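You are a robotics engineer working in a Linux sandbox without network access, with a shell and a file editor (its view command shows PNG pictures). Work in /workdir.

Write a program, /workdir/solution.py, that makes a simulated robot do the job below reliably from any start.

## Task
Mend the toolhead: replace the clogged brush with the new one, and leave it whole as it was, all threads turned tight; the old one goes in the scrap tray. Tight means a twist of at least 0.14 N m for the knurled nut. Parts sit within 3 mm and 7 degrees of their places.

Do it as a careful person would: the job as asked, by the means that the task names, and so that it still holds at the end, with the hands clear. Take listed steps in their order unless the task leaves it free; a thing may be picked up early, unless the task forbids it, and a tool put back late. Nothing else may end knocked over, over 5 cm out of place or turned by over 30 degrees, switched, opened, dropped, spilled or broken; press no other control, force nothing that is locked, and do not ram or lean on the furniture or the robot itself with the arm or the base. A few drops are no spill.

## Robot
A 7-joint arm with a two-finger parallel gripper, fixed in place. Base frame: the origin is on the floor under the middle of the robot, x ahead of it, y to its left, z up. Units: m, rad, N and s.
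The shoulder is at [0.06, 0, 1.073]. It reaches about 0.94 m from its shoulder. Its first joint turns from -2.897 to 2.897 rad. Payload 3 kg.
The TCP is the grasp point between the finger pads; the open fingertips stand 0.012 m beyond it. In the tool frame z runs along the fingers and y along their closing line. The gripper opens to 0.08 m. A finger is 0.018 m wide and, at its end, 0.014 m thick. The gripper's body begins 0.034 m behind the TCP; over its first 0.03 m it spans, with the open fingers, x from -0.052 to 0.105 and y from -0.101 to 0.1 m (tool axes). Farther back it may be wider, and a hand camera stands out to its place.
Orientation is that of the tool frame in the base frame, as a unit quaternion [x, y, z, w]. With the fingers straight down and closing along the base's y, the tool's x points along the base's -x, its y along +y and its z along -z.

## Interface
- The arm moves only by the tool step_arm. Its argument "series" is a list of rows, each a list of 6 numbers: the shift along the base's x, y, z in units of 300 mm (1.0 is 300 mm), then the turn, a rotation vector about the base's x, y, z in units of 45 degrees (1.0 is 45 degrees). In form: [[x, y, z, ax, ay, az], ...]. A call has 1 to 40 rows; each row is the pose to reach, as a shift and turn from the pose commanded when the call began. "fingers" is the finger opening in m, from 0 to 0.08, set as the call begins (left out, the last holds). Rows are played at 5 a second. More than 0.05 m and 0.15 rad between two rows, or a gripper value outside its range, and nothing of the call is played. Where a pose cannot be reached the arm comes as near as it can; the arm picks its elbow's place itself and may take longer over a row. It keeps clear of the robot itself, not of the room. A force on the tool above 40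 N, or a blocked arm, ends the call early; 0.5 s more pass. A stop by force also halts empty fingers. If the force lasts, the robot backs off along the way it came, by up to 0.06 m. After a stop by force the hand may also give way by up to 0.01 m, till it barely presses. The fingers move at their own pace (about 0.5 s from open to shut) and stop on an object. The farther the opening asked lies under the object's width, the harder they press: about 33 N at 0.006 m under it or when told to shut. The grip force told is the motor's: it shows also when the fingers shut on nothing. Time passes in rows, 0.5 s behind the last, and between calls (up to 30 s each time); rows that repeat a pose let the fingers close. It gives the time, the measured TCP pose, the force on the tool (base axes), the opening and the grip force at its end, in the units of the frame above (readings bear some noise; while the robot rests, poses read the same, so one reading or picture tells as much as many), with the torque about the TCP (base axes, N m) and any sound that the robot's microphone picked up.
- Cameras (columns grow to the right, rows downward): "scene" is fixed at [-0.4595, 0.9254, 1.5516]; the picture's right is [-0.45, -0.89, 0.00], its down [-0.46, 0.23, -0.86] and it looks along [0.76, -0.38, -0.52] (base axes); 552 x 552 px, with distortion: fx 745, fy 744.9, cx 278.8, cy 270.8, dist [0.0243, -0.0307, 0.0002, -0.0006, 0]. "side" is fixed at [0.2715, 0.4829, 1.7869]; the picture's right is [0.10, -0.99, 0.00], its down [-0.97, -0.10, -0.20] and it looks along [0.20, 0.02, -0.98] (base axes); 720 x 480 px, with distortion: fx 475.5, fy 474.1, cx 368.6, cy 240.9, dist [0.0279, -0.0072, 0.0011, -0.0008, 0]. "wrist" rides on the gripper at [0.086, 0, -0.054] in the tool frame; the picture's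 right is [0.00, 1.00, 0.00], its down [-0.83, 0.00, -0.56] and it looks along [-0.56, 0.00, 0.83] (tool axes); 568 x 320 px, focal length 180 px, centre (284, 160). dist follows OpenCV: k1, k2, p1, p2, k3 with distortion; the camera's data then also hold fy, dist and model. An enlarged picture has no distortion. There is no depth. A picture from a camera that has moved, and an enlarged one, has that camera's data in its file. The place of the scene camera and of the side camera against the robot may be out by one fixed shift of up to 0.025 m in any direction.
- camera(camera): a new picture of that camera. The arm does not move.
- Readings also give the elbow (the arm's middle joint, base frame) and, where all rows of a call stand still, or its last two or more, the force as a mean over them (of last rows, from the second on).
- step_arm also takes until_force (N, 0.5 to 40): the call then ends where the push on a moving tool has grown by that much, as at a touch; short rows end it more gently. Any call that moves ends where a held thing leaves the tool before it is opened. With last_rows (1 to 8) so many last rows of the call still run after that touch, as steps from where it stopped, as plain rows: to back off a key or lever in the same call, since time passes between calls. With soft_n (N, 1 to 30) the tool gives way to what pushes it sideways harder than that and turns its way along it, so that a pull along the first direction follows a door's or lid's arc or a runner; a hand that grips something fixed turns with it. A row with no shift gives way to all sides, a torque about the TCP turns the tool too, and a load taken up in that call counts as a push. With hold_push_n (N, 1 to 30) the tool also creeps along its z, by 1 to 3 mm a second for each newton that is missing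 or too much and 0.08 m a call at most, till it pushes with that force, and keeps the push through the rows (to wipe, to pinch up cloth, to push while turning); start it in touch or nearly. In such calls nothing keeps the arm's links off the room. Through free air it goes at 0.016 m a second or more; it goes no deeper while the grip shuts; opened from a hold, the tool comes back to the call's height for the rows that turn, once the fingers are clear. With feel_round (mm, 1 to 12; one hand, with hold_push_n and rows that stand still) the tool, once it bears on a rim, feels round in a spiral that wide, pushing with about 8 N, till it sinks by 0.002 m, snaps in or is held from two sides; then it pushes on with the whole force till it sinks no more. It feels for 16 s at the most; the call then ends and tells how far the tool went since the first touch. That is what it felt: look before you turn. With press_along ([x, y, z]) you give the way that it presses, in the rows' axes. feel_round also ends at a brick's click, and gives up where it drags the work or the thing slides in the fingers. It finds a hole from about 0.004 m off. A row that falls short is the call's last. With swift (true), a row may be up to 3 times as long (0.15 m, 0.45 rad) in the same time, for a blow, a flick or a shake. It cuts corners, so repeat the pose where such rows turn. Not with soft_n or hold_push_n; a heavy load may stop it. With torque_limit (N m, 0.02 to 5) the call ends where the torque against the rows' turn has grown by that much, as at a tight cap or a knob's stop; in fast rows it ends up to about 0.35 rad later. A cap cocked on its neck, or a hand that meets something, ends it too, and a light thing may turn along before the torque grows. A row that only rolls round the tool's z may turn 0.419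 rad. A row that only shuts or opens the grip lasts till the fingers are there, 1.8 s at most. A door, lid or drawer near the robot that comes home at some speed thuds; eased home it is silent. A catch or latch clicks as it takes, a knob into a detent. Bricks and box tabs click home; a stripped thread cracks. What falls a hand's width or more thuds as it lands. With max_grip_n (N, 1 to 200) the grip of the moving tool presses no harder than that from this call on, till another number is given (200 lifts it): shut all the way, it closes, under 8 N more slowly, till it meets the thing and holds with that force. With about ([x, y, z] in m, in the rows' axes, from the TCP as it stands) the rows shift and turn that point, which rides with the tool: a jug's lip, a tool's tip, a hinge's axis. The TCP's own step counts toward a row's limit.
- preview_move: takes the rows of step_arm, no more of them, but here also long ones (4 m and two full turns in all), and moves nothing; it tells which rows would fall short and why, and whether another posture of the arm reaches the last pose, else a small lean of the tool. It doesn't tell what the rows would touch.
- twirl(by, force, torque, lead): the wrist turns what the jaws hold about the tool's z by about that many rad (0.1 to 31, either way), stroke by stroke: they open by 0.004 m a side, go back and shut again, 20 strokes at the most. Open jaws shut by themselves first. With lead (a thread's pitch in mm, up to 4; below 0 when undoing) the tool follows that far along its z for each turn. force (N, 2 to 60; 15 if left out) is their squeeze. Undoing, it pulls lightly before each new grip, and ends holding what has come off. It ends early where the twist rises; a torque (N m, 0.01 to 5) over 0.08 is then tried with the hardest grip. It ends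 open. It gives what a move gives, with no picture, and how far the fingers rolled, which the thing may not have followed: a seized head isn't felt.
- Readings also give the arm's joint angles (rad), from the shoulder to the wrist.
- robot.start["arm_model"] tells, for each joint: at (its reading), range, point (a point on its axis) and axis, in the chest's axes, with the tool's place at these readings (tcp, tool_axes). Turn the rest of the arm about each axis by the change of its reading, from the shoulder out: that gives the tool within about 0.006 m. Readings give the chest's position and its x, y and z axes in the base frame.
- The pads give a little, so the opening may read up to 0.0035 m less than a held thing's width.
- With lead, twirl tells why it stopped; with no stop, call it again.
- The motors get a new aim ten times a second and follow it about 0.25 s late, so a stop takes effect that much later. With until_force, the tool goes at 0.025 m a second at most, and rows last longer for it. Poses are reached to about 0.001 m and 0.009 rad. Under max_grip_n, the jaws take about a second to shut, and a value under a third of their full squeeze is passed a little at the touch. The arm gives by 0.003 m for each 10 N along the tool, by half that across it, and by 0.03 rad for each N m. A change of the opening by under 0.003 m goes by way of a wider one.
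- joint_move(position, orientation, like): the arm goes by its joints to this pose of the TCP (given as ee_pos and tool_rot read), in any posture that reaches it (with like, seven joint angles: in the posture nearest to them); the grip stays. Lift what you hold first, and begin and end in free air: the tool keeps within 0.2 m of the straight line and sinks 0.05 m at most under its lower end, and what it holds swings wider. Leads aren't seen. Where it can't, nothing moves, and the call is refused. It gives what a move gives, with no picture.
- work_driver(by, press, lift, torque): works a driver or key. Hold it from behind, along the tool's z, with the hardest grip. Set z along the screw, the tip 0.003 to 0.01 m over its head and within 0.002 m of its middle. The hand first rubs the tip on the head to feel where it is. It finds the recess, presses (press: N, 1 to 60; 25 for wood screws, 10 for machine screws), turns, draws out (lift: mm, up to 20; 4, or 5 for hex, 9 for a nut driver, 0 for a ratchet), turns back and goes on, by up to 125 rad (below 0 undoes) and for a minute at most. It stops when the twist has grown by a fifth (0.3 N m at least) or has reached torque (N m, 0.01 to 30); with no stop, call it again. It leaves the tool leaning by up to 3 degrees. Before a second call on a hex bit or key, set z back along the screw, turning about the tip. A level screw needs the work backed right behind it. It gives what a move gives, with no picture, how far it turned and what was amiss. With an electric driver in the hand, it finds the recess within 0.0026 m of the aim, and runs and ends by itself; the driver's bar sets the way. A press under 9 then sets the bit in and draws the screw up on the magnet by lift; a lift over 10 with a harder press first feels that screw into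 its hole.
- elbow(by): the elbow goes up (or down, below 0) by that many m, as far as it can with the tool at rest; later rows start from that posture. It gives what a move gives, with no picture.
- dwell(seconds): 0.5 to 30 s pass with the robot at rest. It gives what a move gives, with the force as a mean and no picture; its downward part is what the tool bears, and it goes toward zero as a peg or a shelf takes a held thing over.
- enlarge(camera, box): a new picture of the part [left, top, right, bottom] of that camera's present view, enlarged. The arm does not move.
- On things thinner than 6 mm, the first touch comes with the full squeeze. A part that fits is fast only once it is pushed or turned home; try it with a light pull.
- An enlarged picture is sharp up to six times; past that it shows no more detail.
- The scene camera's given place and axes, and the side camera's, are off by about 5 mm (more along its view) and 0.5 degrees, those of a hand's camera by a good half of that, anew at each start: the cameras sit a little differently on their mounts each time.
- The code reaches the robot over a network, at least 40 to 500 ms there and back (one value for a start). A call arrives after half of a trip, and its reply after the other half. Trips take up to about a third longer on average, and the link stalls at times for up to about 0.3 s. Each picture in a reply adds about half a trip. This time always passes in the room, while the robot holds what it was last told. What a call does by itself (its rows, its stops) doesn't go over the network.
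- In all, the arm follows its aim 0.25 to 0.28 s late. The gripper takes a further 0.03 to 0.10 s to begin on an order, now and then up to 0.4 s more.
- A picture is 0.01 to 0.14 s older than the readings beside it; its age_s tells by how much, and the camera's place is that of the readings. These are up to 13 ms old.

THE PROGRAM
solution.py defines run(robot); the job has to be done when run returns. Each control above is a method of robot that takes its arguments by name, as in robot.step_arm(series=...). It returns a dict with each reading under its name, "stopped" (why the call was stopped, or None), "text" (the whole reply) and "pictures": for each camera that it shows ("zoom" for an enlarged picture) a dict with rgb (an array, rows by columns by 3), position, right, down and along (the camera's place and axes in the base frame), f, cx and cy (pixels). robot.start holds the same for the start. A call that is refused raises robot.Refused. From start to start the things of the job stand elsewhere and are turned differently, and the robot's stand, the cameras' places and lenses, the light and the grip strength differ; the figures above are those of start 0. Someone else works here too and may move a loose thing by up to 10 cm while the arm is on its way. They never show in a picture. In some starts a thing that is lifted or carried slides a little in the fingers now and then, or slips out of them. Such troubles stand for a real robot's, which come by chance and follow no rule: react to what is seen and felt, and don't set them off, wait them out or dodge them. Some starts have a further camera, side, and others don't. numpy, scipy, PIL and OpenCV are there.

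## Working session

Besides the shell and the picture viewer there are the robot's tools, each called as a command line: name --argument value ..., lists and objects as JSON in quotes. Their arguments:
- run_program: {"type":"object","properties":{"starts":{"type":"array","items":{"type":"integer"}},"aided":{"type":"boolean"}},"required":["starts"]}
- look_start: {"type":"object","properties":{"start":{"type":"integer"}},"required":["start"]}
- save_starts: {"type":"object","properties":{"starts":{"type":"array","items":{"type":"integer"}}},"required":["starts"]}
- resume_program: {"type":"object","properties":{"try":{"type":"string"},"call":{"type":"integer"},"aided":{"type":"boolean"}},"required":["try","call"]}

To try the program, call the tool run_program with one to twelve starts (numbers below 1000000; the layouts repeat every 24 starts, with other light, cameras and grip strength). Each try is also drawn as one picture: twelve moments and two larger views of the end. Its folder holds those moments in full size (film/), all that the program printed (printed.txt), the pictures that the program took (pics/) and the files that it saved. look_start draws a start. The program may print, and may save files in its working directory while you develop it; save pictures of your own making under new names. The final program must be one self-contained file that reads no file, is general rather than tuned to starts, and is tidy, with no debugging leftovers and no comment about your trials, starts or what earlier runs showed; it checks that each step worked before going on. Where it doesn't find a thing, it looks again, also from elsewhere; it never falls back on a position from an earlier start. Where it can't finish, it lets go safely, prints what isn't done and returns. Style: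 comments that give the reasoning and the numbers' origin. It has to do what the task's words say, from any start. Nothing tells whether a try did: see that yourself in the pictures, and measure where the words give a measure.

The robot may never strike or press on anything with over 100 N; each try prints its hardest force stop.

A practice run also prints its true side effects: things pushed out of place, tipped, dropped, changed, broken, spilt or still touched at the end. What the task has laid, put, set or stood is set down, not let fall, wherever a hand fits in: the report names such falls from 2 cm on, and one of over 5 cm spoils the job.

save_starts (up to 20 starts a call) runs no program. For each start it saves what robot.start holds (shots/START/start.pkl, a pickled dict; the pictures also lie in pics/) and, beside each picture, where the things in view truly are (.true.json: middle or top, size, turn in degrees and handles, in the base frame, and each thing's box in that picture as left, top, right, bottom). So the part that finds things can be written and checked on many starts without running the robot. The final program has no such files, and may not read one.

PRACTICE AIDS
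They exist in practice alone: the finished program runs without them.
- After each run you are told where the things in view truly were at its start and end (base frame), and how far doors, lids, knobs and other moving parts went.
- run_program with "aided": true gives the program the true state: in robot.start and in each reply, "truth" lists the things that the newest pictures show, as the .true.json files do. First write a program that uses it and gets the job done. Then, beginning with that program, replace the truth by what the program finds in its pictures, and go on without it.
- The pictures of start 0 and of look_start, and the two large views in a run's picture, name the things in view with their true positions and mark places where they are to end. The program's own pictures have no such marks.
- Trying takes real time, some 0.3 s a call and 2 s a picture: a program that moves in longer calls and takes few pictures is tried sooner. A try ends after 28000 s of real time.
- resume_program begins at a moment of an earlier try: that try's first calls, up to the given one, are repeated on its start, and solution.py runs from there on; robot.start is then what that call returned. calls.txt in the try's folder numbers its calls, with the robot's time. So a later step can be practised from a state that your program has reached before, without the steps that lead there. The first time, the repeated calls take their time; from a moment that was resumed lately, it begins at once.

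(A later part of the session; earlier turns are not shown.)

View /tmp/v/a.png

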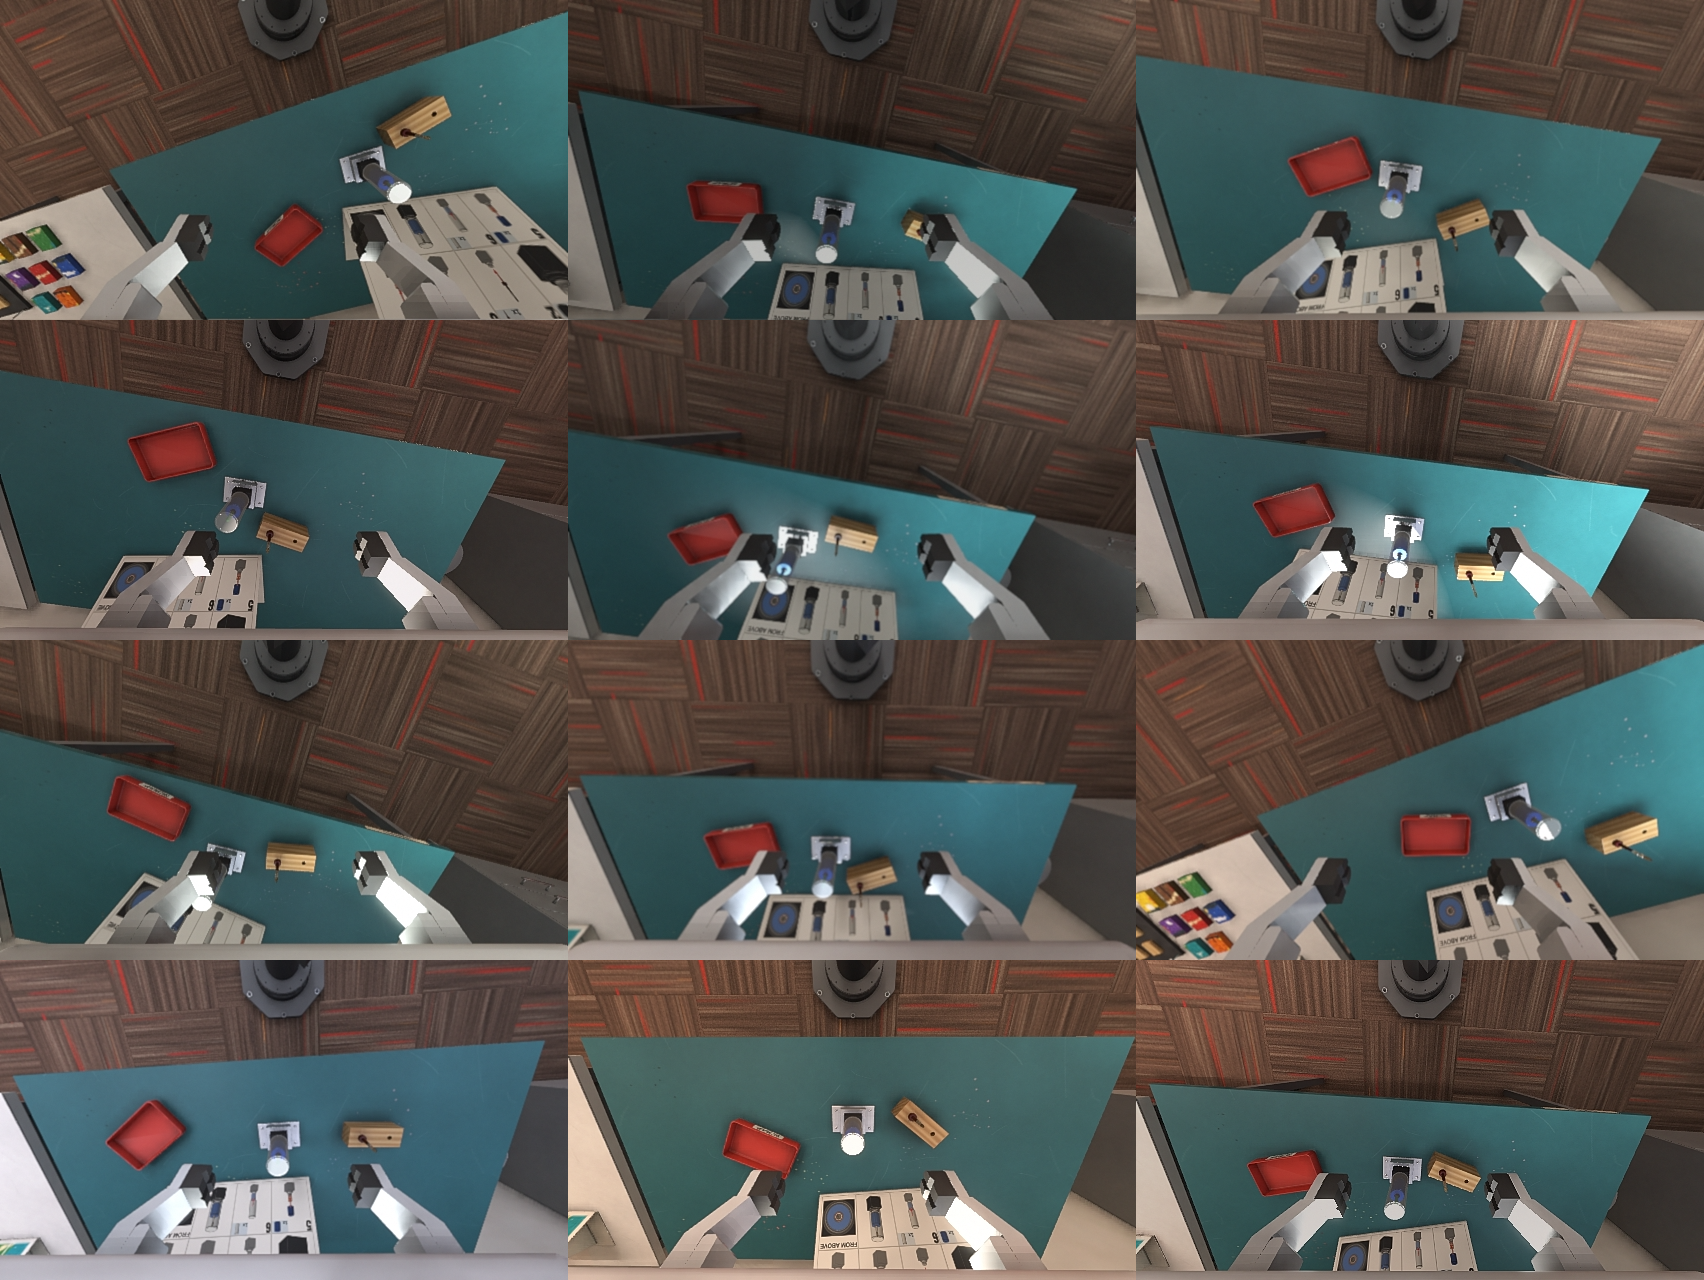

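View /tmp/v/b.png

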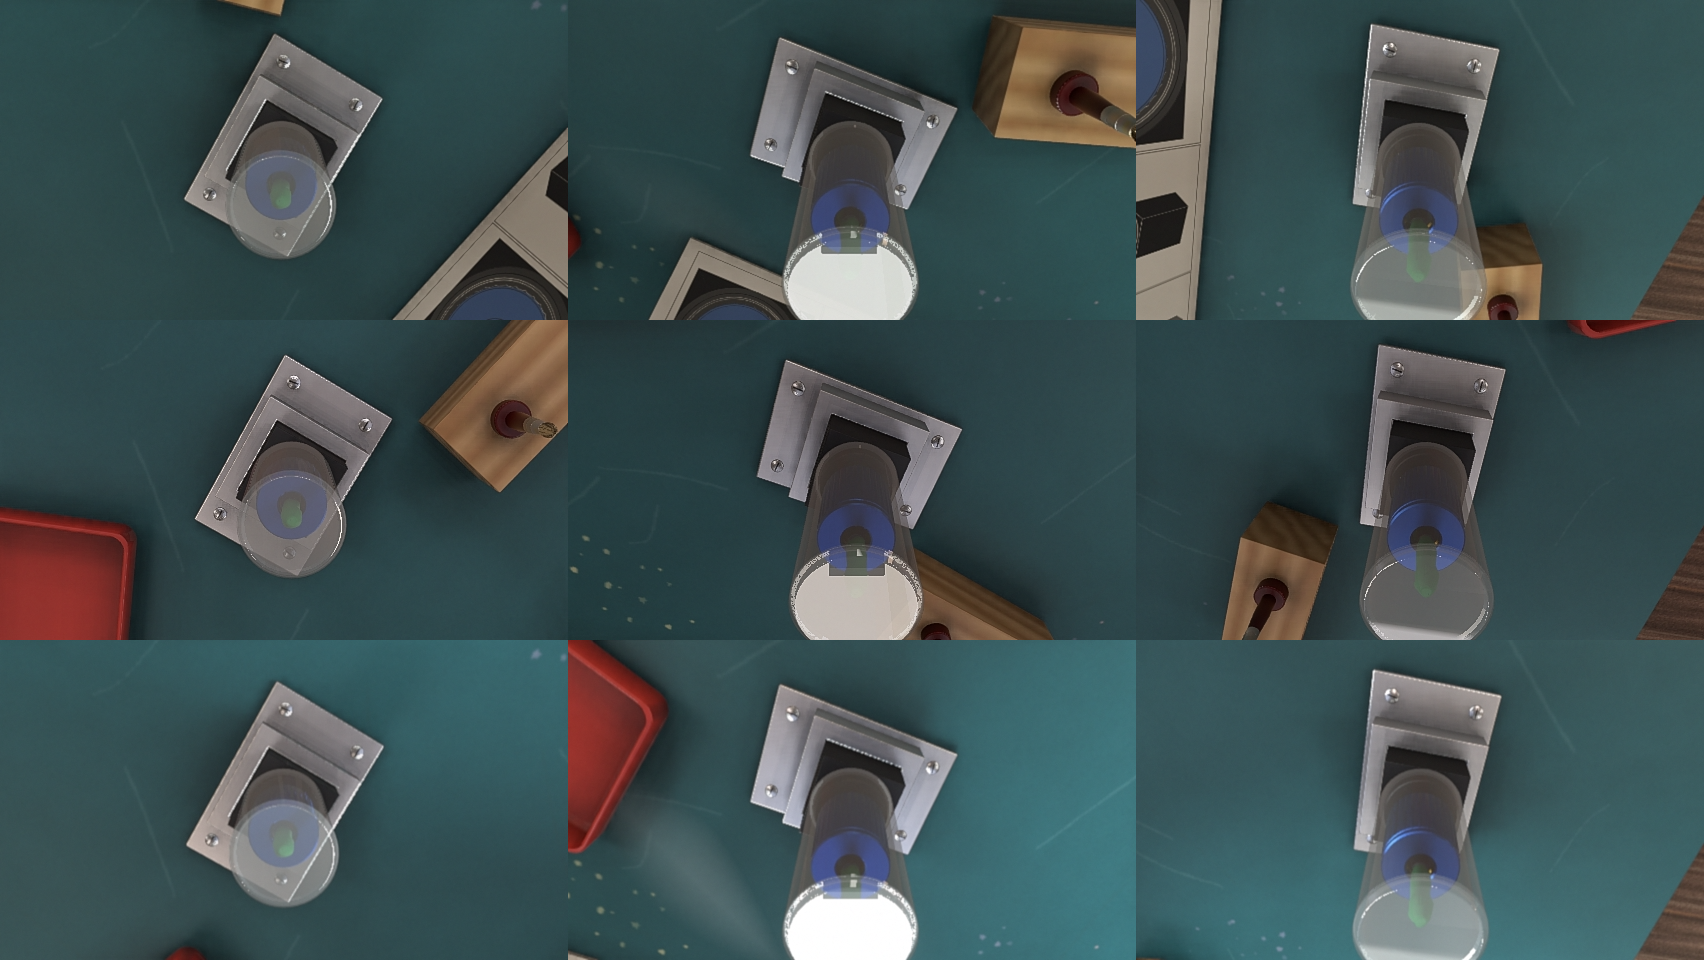

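```bash
cd /workdir; ls; cat lib.py; cat e1.py; ls runs | head -80
```

```text
e1.py
lib.py
montage.py
pics
runs
shots
solution.py
start0
tr.py
import numpy as np, cv2
from scipy.spatial.transform import Rotation as Rot
np.set_printoptions(precision=4, suppress=True, linewidth=200)
def down(yaw, tilt=0.0):
    # yaw: direction in which the camera looks; tilt>0: camera side on top
    return Rot.from_euler('z', yaw) * Rot.from_euler('y', tilt) * Rot.from_quat([0,1,0,0])
class Arm:
    def __init__(s, robot):
        s.robot=robot; s.r=robot.start; s.truth={}; s.note(robot.start)
        if 'ee_pos' not in s.r: s.note(robot.dwell(seconds=0.5))
        s.sync()
    def sync(s): s.cp=s.p; s.cR=s.R
    def note(s, r):
        if 'ee_pos' in r: s.r=r
        for t in r.get('truth',[]) or []: s.truth[t['name']]=t
        return r
    @property
    def p(s): return np.array(s.r['ee_pos'])
    @property
    def R(s): return Rot.from_quat(s.r['tool_rot'])
    def show(s, tag=''):
        r=s.r
        print(tag,'t',r['t'],'p',r['ee_pos'],'e',np.round((s.p-s.cp)*1e3,1),np.round((s.R*s.cR.inv()).as_rotvec()*1e3),'F',r.get('mean force',r['ft_force']),'T',r['wrist_torque'],'w',r['grip_width'],r['grip_force'],(r['stopped'] or '')[:70], {k:v for k,v in r.items() if not k.startswith('stopped') and k not in ('mean force','text','t','ee_pos','tool_rot','ft_force','wrist_torque','grip_width','grip_force','joint angles','elbow','chest position','chest axes','truth','pictures','arm_model','stops so far',"joints allow a turn about the tool's z of")} or '')
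    def tr(s,*names):
        print('    ',{k:(t.get('centre',t.get('top')),t['yaw'],t.get('tilt')) for k,t in s.truth.items() if any(n in k for n in names)})
    def step(s, rows, **k):
        rows=np.array(rows,float)
        ser=[[float(x) for x in list(r[:3]/0.3)+list(r[3:]/(np.pi/4))] for r in rows]
        r=s.note(s.robot.step_arm(series=ser, **k))
        if r['stopped'] or any(q.startswith('out of reach') for q in r) or 'hold_push_n' in k or 'soft_n' in k:
            d=rows[-1,:3]; L=np.linalg.norm(d)
            if L>1e-6 and r['stopped'] and 'row\'s line' in r['stopped']:
                f=(s.p-s.cp)@d/L/L
                s.cp=s.cp+f*d; s.cR=Rot.from_rotvec(f*rows[-1,3:])*s.cR
            else: s.sync()
        else:
            s.cp=s.cp+rows[-1,:3]; s.cR=Rot.from_rotvec(rows[-1,3:])*s.cR
        return r
    def shift(s, d, w=(0,0,0), step=0.04, astep=0.13, hold=0, **k):
        d=np.array(d,float); w=np.array(w,float)
        n=int(max(1,np.ceil(np.linalg.norm(d)/step),np.ceil(np.linalg.norm(w)/astep)))
        assert n<=40
        return s.step([np.r_[d,w]*i/n for i in range(1,n+1)]+[np.r_[d,w]]*hold, **k)
    def goto(s, p, R=None, **k):
        w=(R*s.cR.inv()).as_rotvec() if R is not None else np.zeros(3)
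        return s.shift(np.array(p)-s.cp, w, **k)
    def grip(s,w,n=3,**k):
        return s.step([np.zeros(6)]*n, fingers=w, **k)
    def zoom(s,cam,P,half):
        pic=s.note(s.robot.camera(camera=cam))['pictures'][cam]
        u,v,z=proj(pic,P); h=half*pic['f']/z
        H,W=pic['rgb'].shape[:2]
        return s.note(s.robot.enlarge(camera=cam,box=[int(max(0,u-h)),int(max(0,v-h)),int(min(W,u+h)),int(min(H,v+h))]))['pictures']['zoom']
def proj(pic,P):
    d=np.array(P)-pic['position']; z=d@pic['along']
    return pic['cx']+pic['f']*(d@pic['right'])/z, pic['cy']+pic['f']*(d@pic['down'])/z, z
def servo(a,P,tol=0.0004,n=5,**k):
    P=np.array(P)
    a.goto(P,**k)
    for i in range(n):
        e=P-a.p
        if np.linalg.norm(e)<tol: break
        a.shift(0.7*e)
def line(a,xy,z1,dz=0.006,tag=None,**k):
    z0=a.p[2]; n=int(np.ceil(abs(z1-z0)/dz))
    for i in range(n):
        e=np.array(xy)-a.p[:2]
        r=a.shift([*(0.5*e),(z1-z0)/n],step=0.003,**k)
        if tag: a.show(tag)
        if r['stopped']: return r
MOUNT=np.array([0.086,0,-0.054]); MAX=np.array([[0,1,0],[-0.8269,0,-0.5623],[-0.5623,0,0.8269]])
def wz(a,P,half):
    R=a.R; ax=R.apply(MAX)
    pic=dict(position=a.p+R.apply(MOUNT),right=ax[0],down=ax[1],along=ax[2],f=180.,cx=284.,cy=160.)
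    u,v,z=proj(pic,P); h=np.clip(half*180/z,27,160); w=h*568/320
    u=np.clip(u,w,568-w); v=np.clip(v,h,320-h)
    return a.note(a.robot.enlarge(camera='wrist',box=[int(u-w),int(v-h),int(u+w),int(v+h)]))['pictures']['zoom']
import pickle
def run(robot):
    a=Arm(robot); D={'start':robot.start,'survey':[],'cal':[],'block':[]}
    sc=robot.start['pictures']['scene']
    P=sc['position']+sc['along']*(0.77-sc['position'][2])/sc['along'][2]
    az=np.arctan2(P[1],P[0]); print('az',np.degrees(az),P)
    e=np.array([np.cos(az),np.sin(az),0]); l=np.array([-e[1],e[0],0])
    a.goto([*a.p[:2],1.12])
    for v in (-0.17,0.0,0.17):
        a.goto(0.55*e+v*l+[0,0,1.12],down(az,0.3)); a.show()
        D['survey'].append(a.note(robot.camera(camera='wrist'))['pictures']['wrist'])
    c=np.array(a.truth['storage cap']['centre']); x,y=c[:2]; az=np.arctan2(y,x)
    for yaw,z,t in ((-60,1.13,0.3),(-60,0.96,0),(20,0.96,0),(100,0.96,0),(180,0.96,0),(150,1.13,0.3)):
        a.goto([x,y,z],down(az+np.radians(yaw),t)); a.show(); print(a.r['joint angles'])
        D['cal'].append(wz(a,[x,y,0.79],0.085))
    b=np.array(a.truth['new brush']['centre']); az=np.arctan2(b[1],b[0])
    for yaw in (90,0):
        a.goto([b[0],b[1],1.0],down(az+np.radians(yaw)));a.goto([b[0],b[1],0.93]); a.show()
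        D['block'].append(wz(a,[b[0],b[1],0.81],0.07))
    D['truth']=a.truth
    pickle.dump(D,open('data.pkl','wb'))
002_start0
003_start2
004_start2
005_start2
006_start2
007_start2
008_start2
009_start2
010_start2
011_start2
012_start2
013_start2
014_start2
015_start2
016_start2
017_start0
017_start1
017_start10
017_start11
017_start2
017_start3
017_start4
017_start5
017_start6
017_start7
017_start8
017_start9
```

View /workdir/start0/pics/000_scene.png

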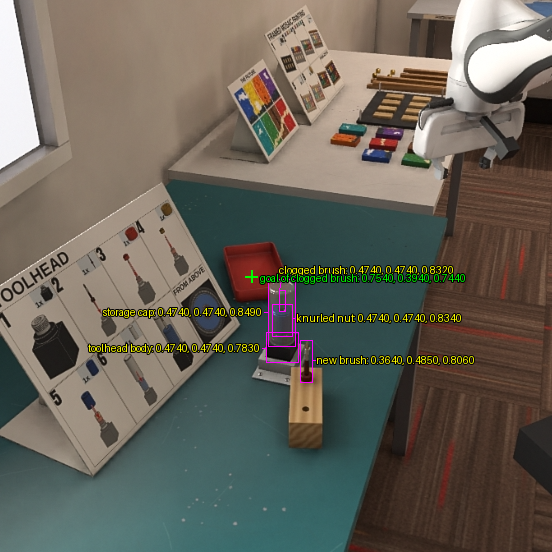

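```bash
cd /workdir; cat montage.py; cat tr.py; python tr.py 0 1 2 3 4 5 6 7 8 9 10 11; ls runs/017_start0 runs/017_start0/pics
```

```text
import sys
from PIL import Image
out=sys.argv[1]; cols=int(sys.argv[2]); fs=sys.argv[3:]
ims=[Image.open(f).convert('RGB') for f in fs]
w=max(i.width for i in ims); h=max(i.height for i in ims)
rows=(len(ims)+cols-1)//cols
M=Image.new('RGB',(w*cols,h*rows))
for k,i in enumerate(ims): M.paste(i,((k%cols)*w,(k//cols)*h))
M.save(out)
import json,glob,pickle,sys
for s in sys.argv[1:]:
    d=pickle.load(open(f'shots/{s}/start.pkl','rb'))
    print('---',s,d['ee_pos'],d['tool_rot'],d['chest position'],list(d['pictures']))
    seen={}
    for f in glob.glob(f'shots/{s}/pics/*.true.json'):
        for t in json.load(open(f))['things']: seen[t['name']]=t
    for n,t in sorted(seen.items()): print('  ',n,t.get('centre',t.get('top')),t['size'],t['yaw'],t.get('foot_top_z'))
--- 0 [0.4669, 0.1303, 1.0483] [0.0, 1.0, 0.0, 0.0] [0.0001, -0.0, 1.0731] ['scene', 'wrist', 'side']
   clogged brush [0.474, 0.474, 0.832] [0.019, 0.019, 0.124] -45.0 [0.77, 0.894]
   knurled nut [0.474, 0.474, 0.834] [0.032, 0.032, 0.044] -45.0 [0.812, 0.856]
   new brush [0.364, 0.485, 0.806] [0.019, 0.019, 0.124] -29.0 [0.744, 0.868]
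   scrap tray [0.754, 0.394, 0.744] [0.17, 0.1] -15.0 None
   storage cap [0.474, 0.474, 0.849] [0.044, 0.044, 0.109] -45.0 [0.794, 0.903]
   toolhead body [0.474, 0.474, 0.783] [0.044, 0.044, 0.07] -45.0 [0.748, 0.818]
--- 1 [0.4777, 0.0848, 1.0809] [0.0, 1.0, 0.0, 0.0] [0.0, -0.0, 1.0729] ['scene', 'wrist', 'side']
   clogged brush [0.474, 0.615, 0.832] [0.019, 0.019, 0.124] -45.0 [0.77, 0.894]
   knurled nut [0.474, 0.615, 0.834] [0.032, 0.032, 0.044] -45.0 [0.812, 0.856]
   new brush [0.297, 0.768, 0.806] [0.019, 0.019, 0.124] -56.0 [0.744, 0.868]
   scrap tray [0.695, 0.425, 0.744] [0.17, 0.1] -37.0 None
   storage cap [0.474, 0.615, 0.849] [0.044, 0.044, 0.109] -45.0 [0.794, 0.903]
--- 2 [0.3973, 0.103, 1.0847] [0.0, 1.0, 0.0, 0.0] [0.0, -0.0001, 1.0729] ['scene', 'wrist', 'side']
   clogged brush [0.438, 0.509, 0.832] [0.019, 0.019, 0.124] -45.0 [0.77, 0.894]
   knurled nut [0.438, 0.509, 0.834] [0.032, 0.032, 0.044] -45.0 [0.812, 0.856]
   new brush [0.406, 0.696, 0.806] [0.019, 0.019, 0.124] -13.0 [0.744, 0.868]
   scrap tray [0.559, 0.382, 0.744] [0.17, 0.1] -18.0 None
   storage cap [0.438, 0.509, 0.849] [0.044, 0.044, 0.109] -45.0 [0.794, 0.903]
--- 3 [0.3334, 0.4495, 1.0914] [0.0, 1.0, 0.0, 0.0] [0.0001, -0.0001, 1.0728] ['scene', 'wrist', 'side']
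   brush block [0.451, 0.62, 0.766] [0.13, 0.05, 0.052] -57.0 [0.74, 0.792]
   clogged brush [0.474, 0.474, 0.832] [0.019, 0.019, 0.124] -45.0 [0.77, 0.894]
   knurled nut [0.474, 0.474, 0.834] [0.032, 0.032, 0.044] -45.0 [0.812, 0.856]
   new brush [0.47, 0.591, 0.806] [0.019, 0.019, 0.124] -57.0 [0.744, 0.868]
   scrap tray [0.544, 0.29, 0.755] [0.18, 0.11, 0.03] -23.0 [0.74, 0.77]
   storage cap [0.474, 0.474, 0.849] [0.044, 0.044, 0.109] -45.0 [0.794, 0.903]
   toolhead body [0.474, 0.474, 0.783] [0.044, 0.044, 0.07] -45.0 [0.748, 0.818]
--- 4 [0.0375, 0.522, 1.0981] [0.0, 1.0, 0.0, 0.0] [-0.0, -0.0, 1.073] ['scene', 'wrist', 'side']
   clogged brush [0.58, 0.58, 0.832] [0.019, 0.019, 0.124] -45.0 [0.77, 0.894]
   knurled nut [0.58, 0.58, 0.834] [0.032, 0.032, 0.044] -45.0 [0.812, 0.856]
   new brush [0.453, 0.61, 0.806] [0.019, 0.019, 0.124] -50.0 [0.744, 0.868]
   scrap tray [0.776, 0.434, 0.744] [0.17, 0.1] -17.0 None
   storage cap [0.58, 0.58, 0.849] [0.044, 0.044, 0.109] -45.0 [0.794, 0.903]
--- 5 [0.2881, 0.4774, 1.0249] [0.0, 1.0, 0.0, 0.0] [0.0, -0.0001, 1.0729] ['scene', 'wrist', 'side']
   brush block [0.408, 0.807, 0.766] [0.13, 0.05, 0.052] -40.0 [0.74, 0.792]
   clogged brush [0.509, 0.58, 0.832] [0.019, 0.019, 0.124] -45.0 [0.77, 0.894]
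   knurled nut [0.509, 0.58, 0.834] [0.032, 0.032, 0.044] -45.0 [0.812, 0.856]
   new brush [0.434, 0.784, 0.806] [0.019, 0.019, 0.124] -40.0 [0.744, 0.868]
   scrap tray [0.703, 0.353, 0.744] [0.17, 0.1] -22.0 None
   storage cap [0.509, 0.58, 0.849] [0.044, 0.044, 0.109] -45.0 [0.794, 0.903]
   toolhead body [0.509, 0.58, 0.783] [0.044, 0.044, 0.07] -45.0 [0.748, 0.818]
--- 6 [0.1484, 0.4763, 1.0745] [0.0, 1.0, 0.0, 0.0] [0.0, 0.0001, 1.073] ['scene', 'wrist', 'side']
   brush block [0.366, 0.691, 0.766] [0.13, 0.05, 0.052] -34.0 [0.74, 0.792]
   clogged brush [0.544, 0.615, 0.832] [0.019, 0.019, 0.124] -45.0 [0.77, 0.894]
   knurled nut [0.544, 0.615, 0.834] [0.032, 0.032, 0.044] -45.0 [0.812, 0.856]
   new brush [0.396, 0.672, 0.806] [0.019, 0.019, 0.124] -34.0 [0.744, 0.868]
   scrap tray [0.62, 0.39, 0.744] [0.17, 0.1] -57.0 None
   storage cap [0.544, 0.615, 0.849] [0.044, 0.044, 0.109] -45.0 [0.794, 0.903]
--- 7 [0.3776, 0.3046, 1.0459] [0.0, 1.0, 0.0, 0.0] [0.0001, -0.0002, 1.073] ['scene', 'wrist', 'side']
   clogged brush [0.58, 0.509, 0.832] [0.019, 0.019, 0.124] -45.0 [0.77, 0.894]
   knurled nut [0.58, 0.509, 0.834] [0.032, 0.032, 0.044] -45.0 [0.812, 0.856]
   new brush [0.579, 0.628, 0.806] [0.019, 0.019, 0.124] -23.0 [0.744, 0.868]
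   scrap tray [0.743, 0.33, 0.744] [0.17, 0.1] -34.0 None
   storage cap [0.58, 0.509, 0.849] [0.044, 0.044, 0.109] -45.0 [0.794, 0.903]
   toolhead body [0.58, 0.509, 0.783] [0.044, 0.044, 0.07] -45.0 [0.748, 0.818]
--- 8 [0.4788, 0.0783, 1.1226] [0.0, 1.0, 0.0, 0.0] [-0.0001, -0.0001, 1.0732] ['scene', 'wrist', 'side']
   clogged brush [0.474, 0.474, 0.832] [0.019, 0.019, 0.124] -45.0 [0.77, 0.894]
   knurled nut [0.474, 0.474, 0.834] [0.032, 0.032, 0.044] -45.0 [0.812, 0.856]
   new brush [0.447, 0.751, 0.806] [0.019, 0.019, 0.124] -40.0 [0.744, 0.868]
   scrap tray [0.634, 0.337, 0.744] [0.17, 0.1] -64.0 None
   storage cap [0.474, 0.474, 0.849] [0.044, 0.044, 0.109] -45.0 [0.794, 0.903]
--- 9 [0.4121, 0.3507, 1.0629] [0.0, 1.0, 0.0, 0.0] [-0.0001, -0.0001, 1.0731] ['scene', 'wrist', 'side']
   brush block [0.342, 0.609, 0.766] [0.13, 0.05, 0.052] -49.0 [0.74, 0.792]
   clogged brush [0.509, 0.438, 0.832] [0.019, 0.019, 0.124] -45.0 [0.77, 0.894]
   knurled nut [0.509, 0.438, 0.834] [0.032, 0.032, 0.044] -45.0 [0.812, 0.856]
   new brush [0.365, 0.582, 0.806] [0.019, 0.019, 0.124] -49.0 [0.744, 0.868]
   scrap tray [0.738, 0.173, 0.744] [0.17, 0.1] -10.0 None
   storage cap [0.509, 0.438, 0.849] [0.044, 0.044, 0.109] -45.0 [0.794, 0.903]
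   toolhead body [0.509, 0.438, 0.783] [0.044, 0.044, 0.07] -45.0 [0.748, 0.818]
--- 10 [0.4022, 0.0813, 1.0617] [0.0, 1.0, 0.0, 0.0] [0.0001, -0.0001, 1.0729] ['scene', 'wrist', 'side']
   clogged brush [0.438, 0.438, 0.832] [0.019, 0.019, 0.124] -45.0 [0.77, 0.894]
   knurled nut [0.438, 0.438, 0.834] [0.032, 0.032, 0.044] -45.0 [0.812, 0.856]
   new brush [0.326, 0.521, 0.806] [0.019, 0.019, 0.124] -84.0 [0.744, 0.868]
   scrap tray [0.672, 0.322, 0.744] [0.17, 0.1] -70.0 None
   storage cap [0.438, 0.438, 0.849] [0.044, 0.044, 0.109] -45.0 [0.794, 0.903]
--- 11 [0.3833, 0.2987, 1.0916] [0.0, 1.0, 0.0, 0.0] [0.0001, -0.0, 1.0728] ['scene', 'wrist', 'side']
   clogged brush [0.544, 0.544, 0.832] [0.019, 0.019, 0.124] -45.0 [0.77, 0.894]
   knurled nut [0.544, 0.544, 0.834] [0.032, 0.032, 0.044] -45.0 [0.812, 0.856]
   new brush [0.449, 0.602, 0.806] [0.019, 0.019, 0.124] -64.0 [0.744, 0.868]
   scrap tray [0.793, 0.338, 0.744] [0.17, 0.1] -32.0 None
   storage cap [0.544, 0.544, 0.849] [0.044, 0.044, 0.109] -45.0 [0.794, 0.903]
   toolhead body [0.544, 0.544, 0.783] [0.044, 0.044, 0.07] -45.0 [0.748, 0.818]
runs/017_start0:
calls.txt
data.pkl
film
film.png
pics
printed.txt
solution.py

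runs/017_start0/pics:
000_scene.json
000_scene.png
000_side.json
000_side.png
000_wrist.json
000_wrist.png
003_wrist.json
003_wrist.png
005_wrist.json
005_wrist.png
008_wrist.json
008_wrist.png
010_zoom.json
010_zoom.png
012_zoom.json
012_zoom.png
015_zoom.json
015_zoom.png
017_zoom.json
017_zoom.png
020_zoom.json
020_zoom.png
022_zoom.json
022_zoom.png
026_zoom.json
026_zoom.png
029_zoom.json
029_zoom.png
```

```bash
cd /workdir; mkdir -p /tmp/v; python montage.py /tmp/v/a.png 3 runs/017_start0/pics/00[358]_wrist.png runs/017_start0/pics/*zoom.png; python montage.py /tmp/v/b.png 3 runs/017_start5/pics/00[1-9]_wrist.png runs/017_start5/pics/*zoom.png; cat runs/017_start0/pics/010_zoom.json; cat runs/017_start0/pics/003_wrist.json
```

```text
{"position": [0.4109, 0.4915, 1.208], "right": [0.2615, 0.9652, -0.0004], "down": [0.9226, -0.2499, 0.2938], "along": [0.2835, -0.0773, -0.9558], "f": 786.0, "cx": 284.0, "cy": 275.8, "age_s": 0.036}{"position": [0.5068, 0.0623, 1.1955], "right": [-0.4471, 0.8944, 0.0012], "down": [0.8554, 0.4272, 0.2927], "along": [0.2613, 0.1319, -0.9562], "f": 179.9, "cx": 284.0, "cy": 160.0, "age_s": 0.026}
```

View /tmp/v/a.png

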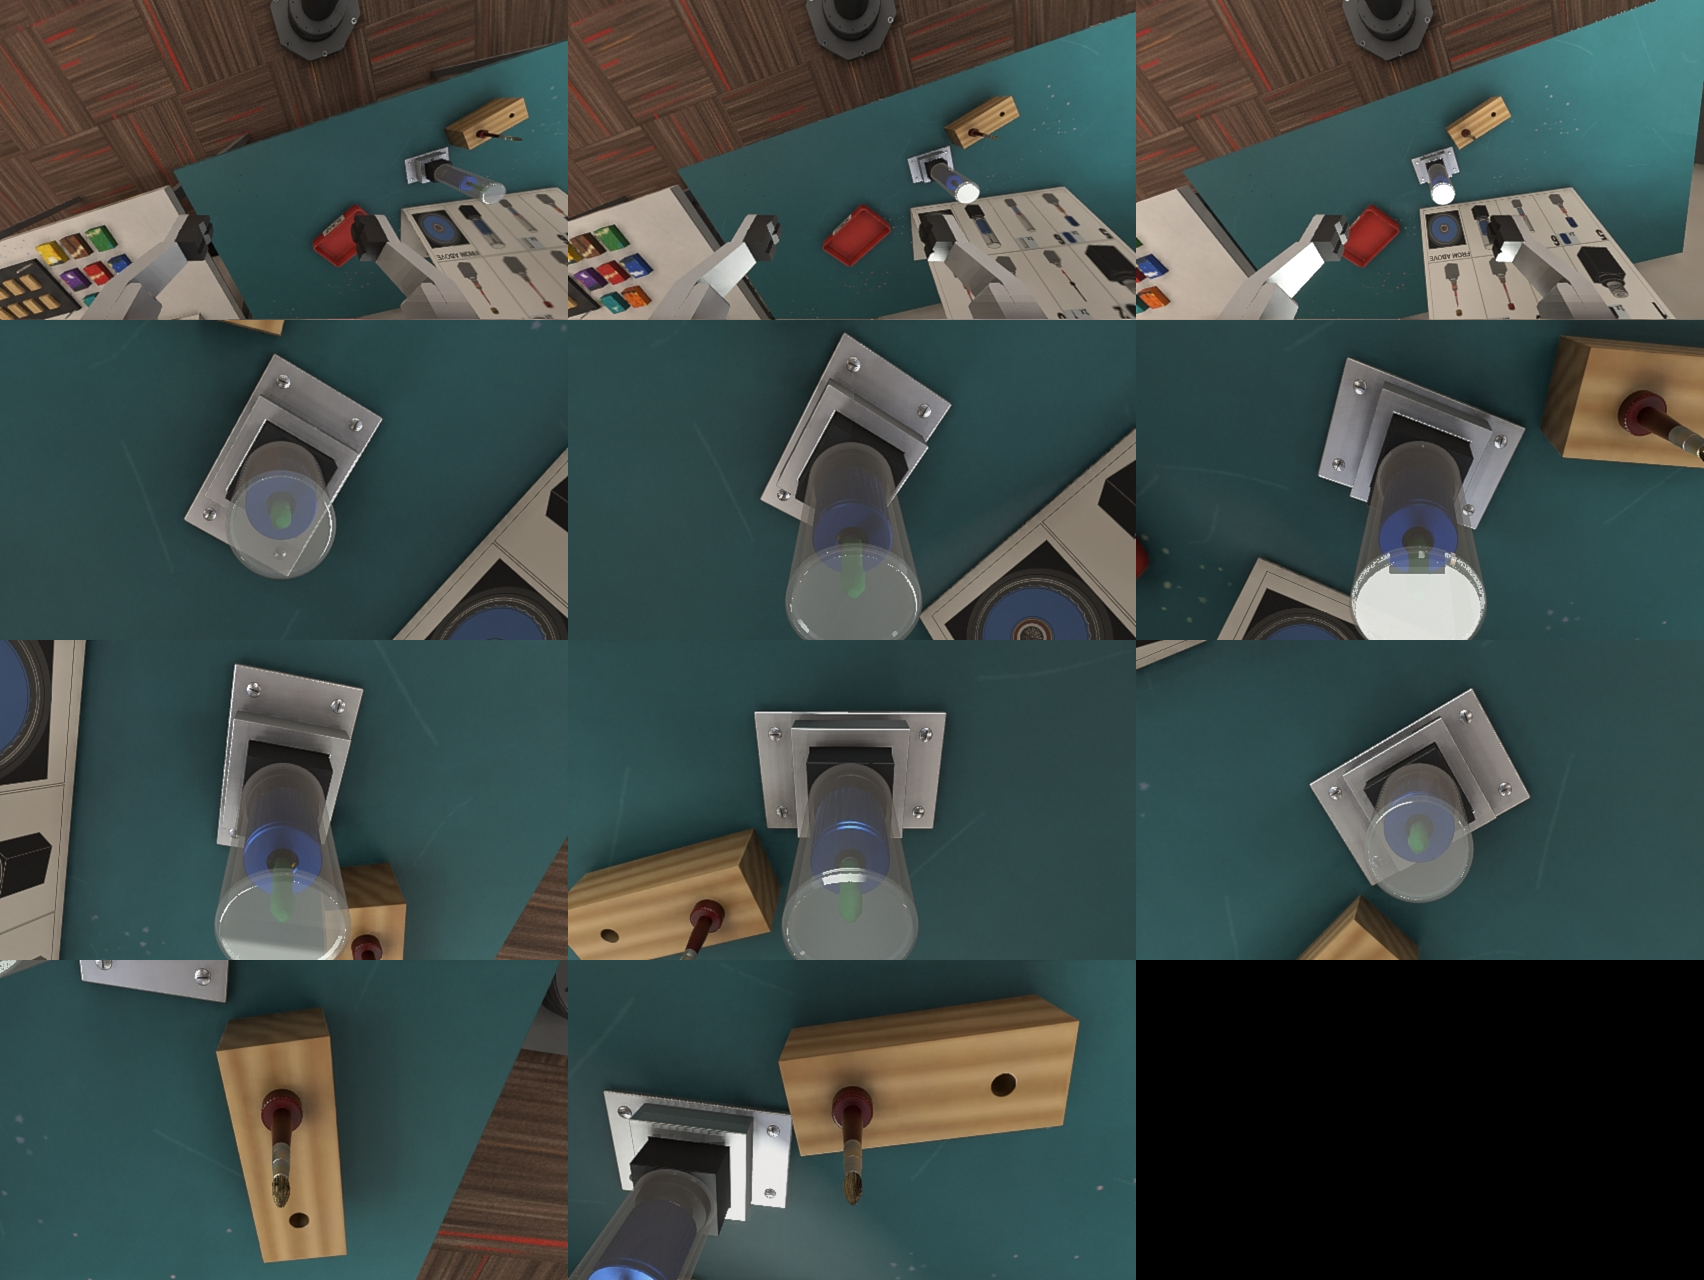

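```bash
cd /workdir; cat > /tmp/m.py <<'E'
import pickle,numpy as np,cv2
rows=[]
for s in range(12):
    D=pickle.load(open(f'runs/017_start{s}/data.pkl','rb'))
    ims=[D['survey'][1]['rgb'],D['cal'][2]['rgb'],D['cal'][4]['rgb'],D['block'][1]['rgb']]
    rows.append(np.hstack([cv2.resize(i,(426,240),interpolation=cv2.INTER_AREA) for i in ims]))
cv2.imwrite('/tmp/v/a.png',np.vstack(rows[:6])[:,:,::-1]);cv2.imwrite('/tmp/v/b.png',np.vstack(rows[6:])[:,:,::-1])
E
python /tmp/m.py
```

```text
(no output)
```

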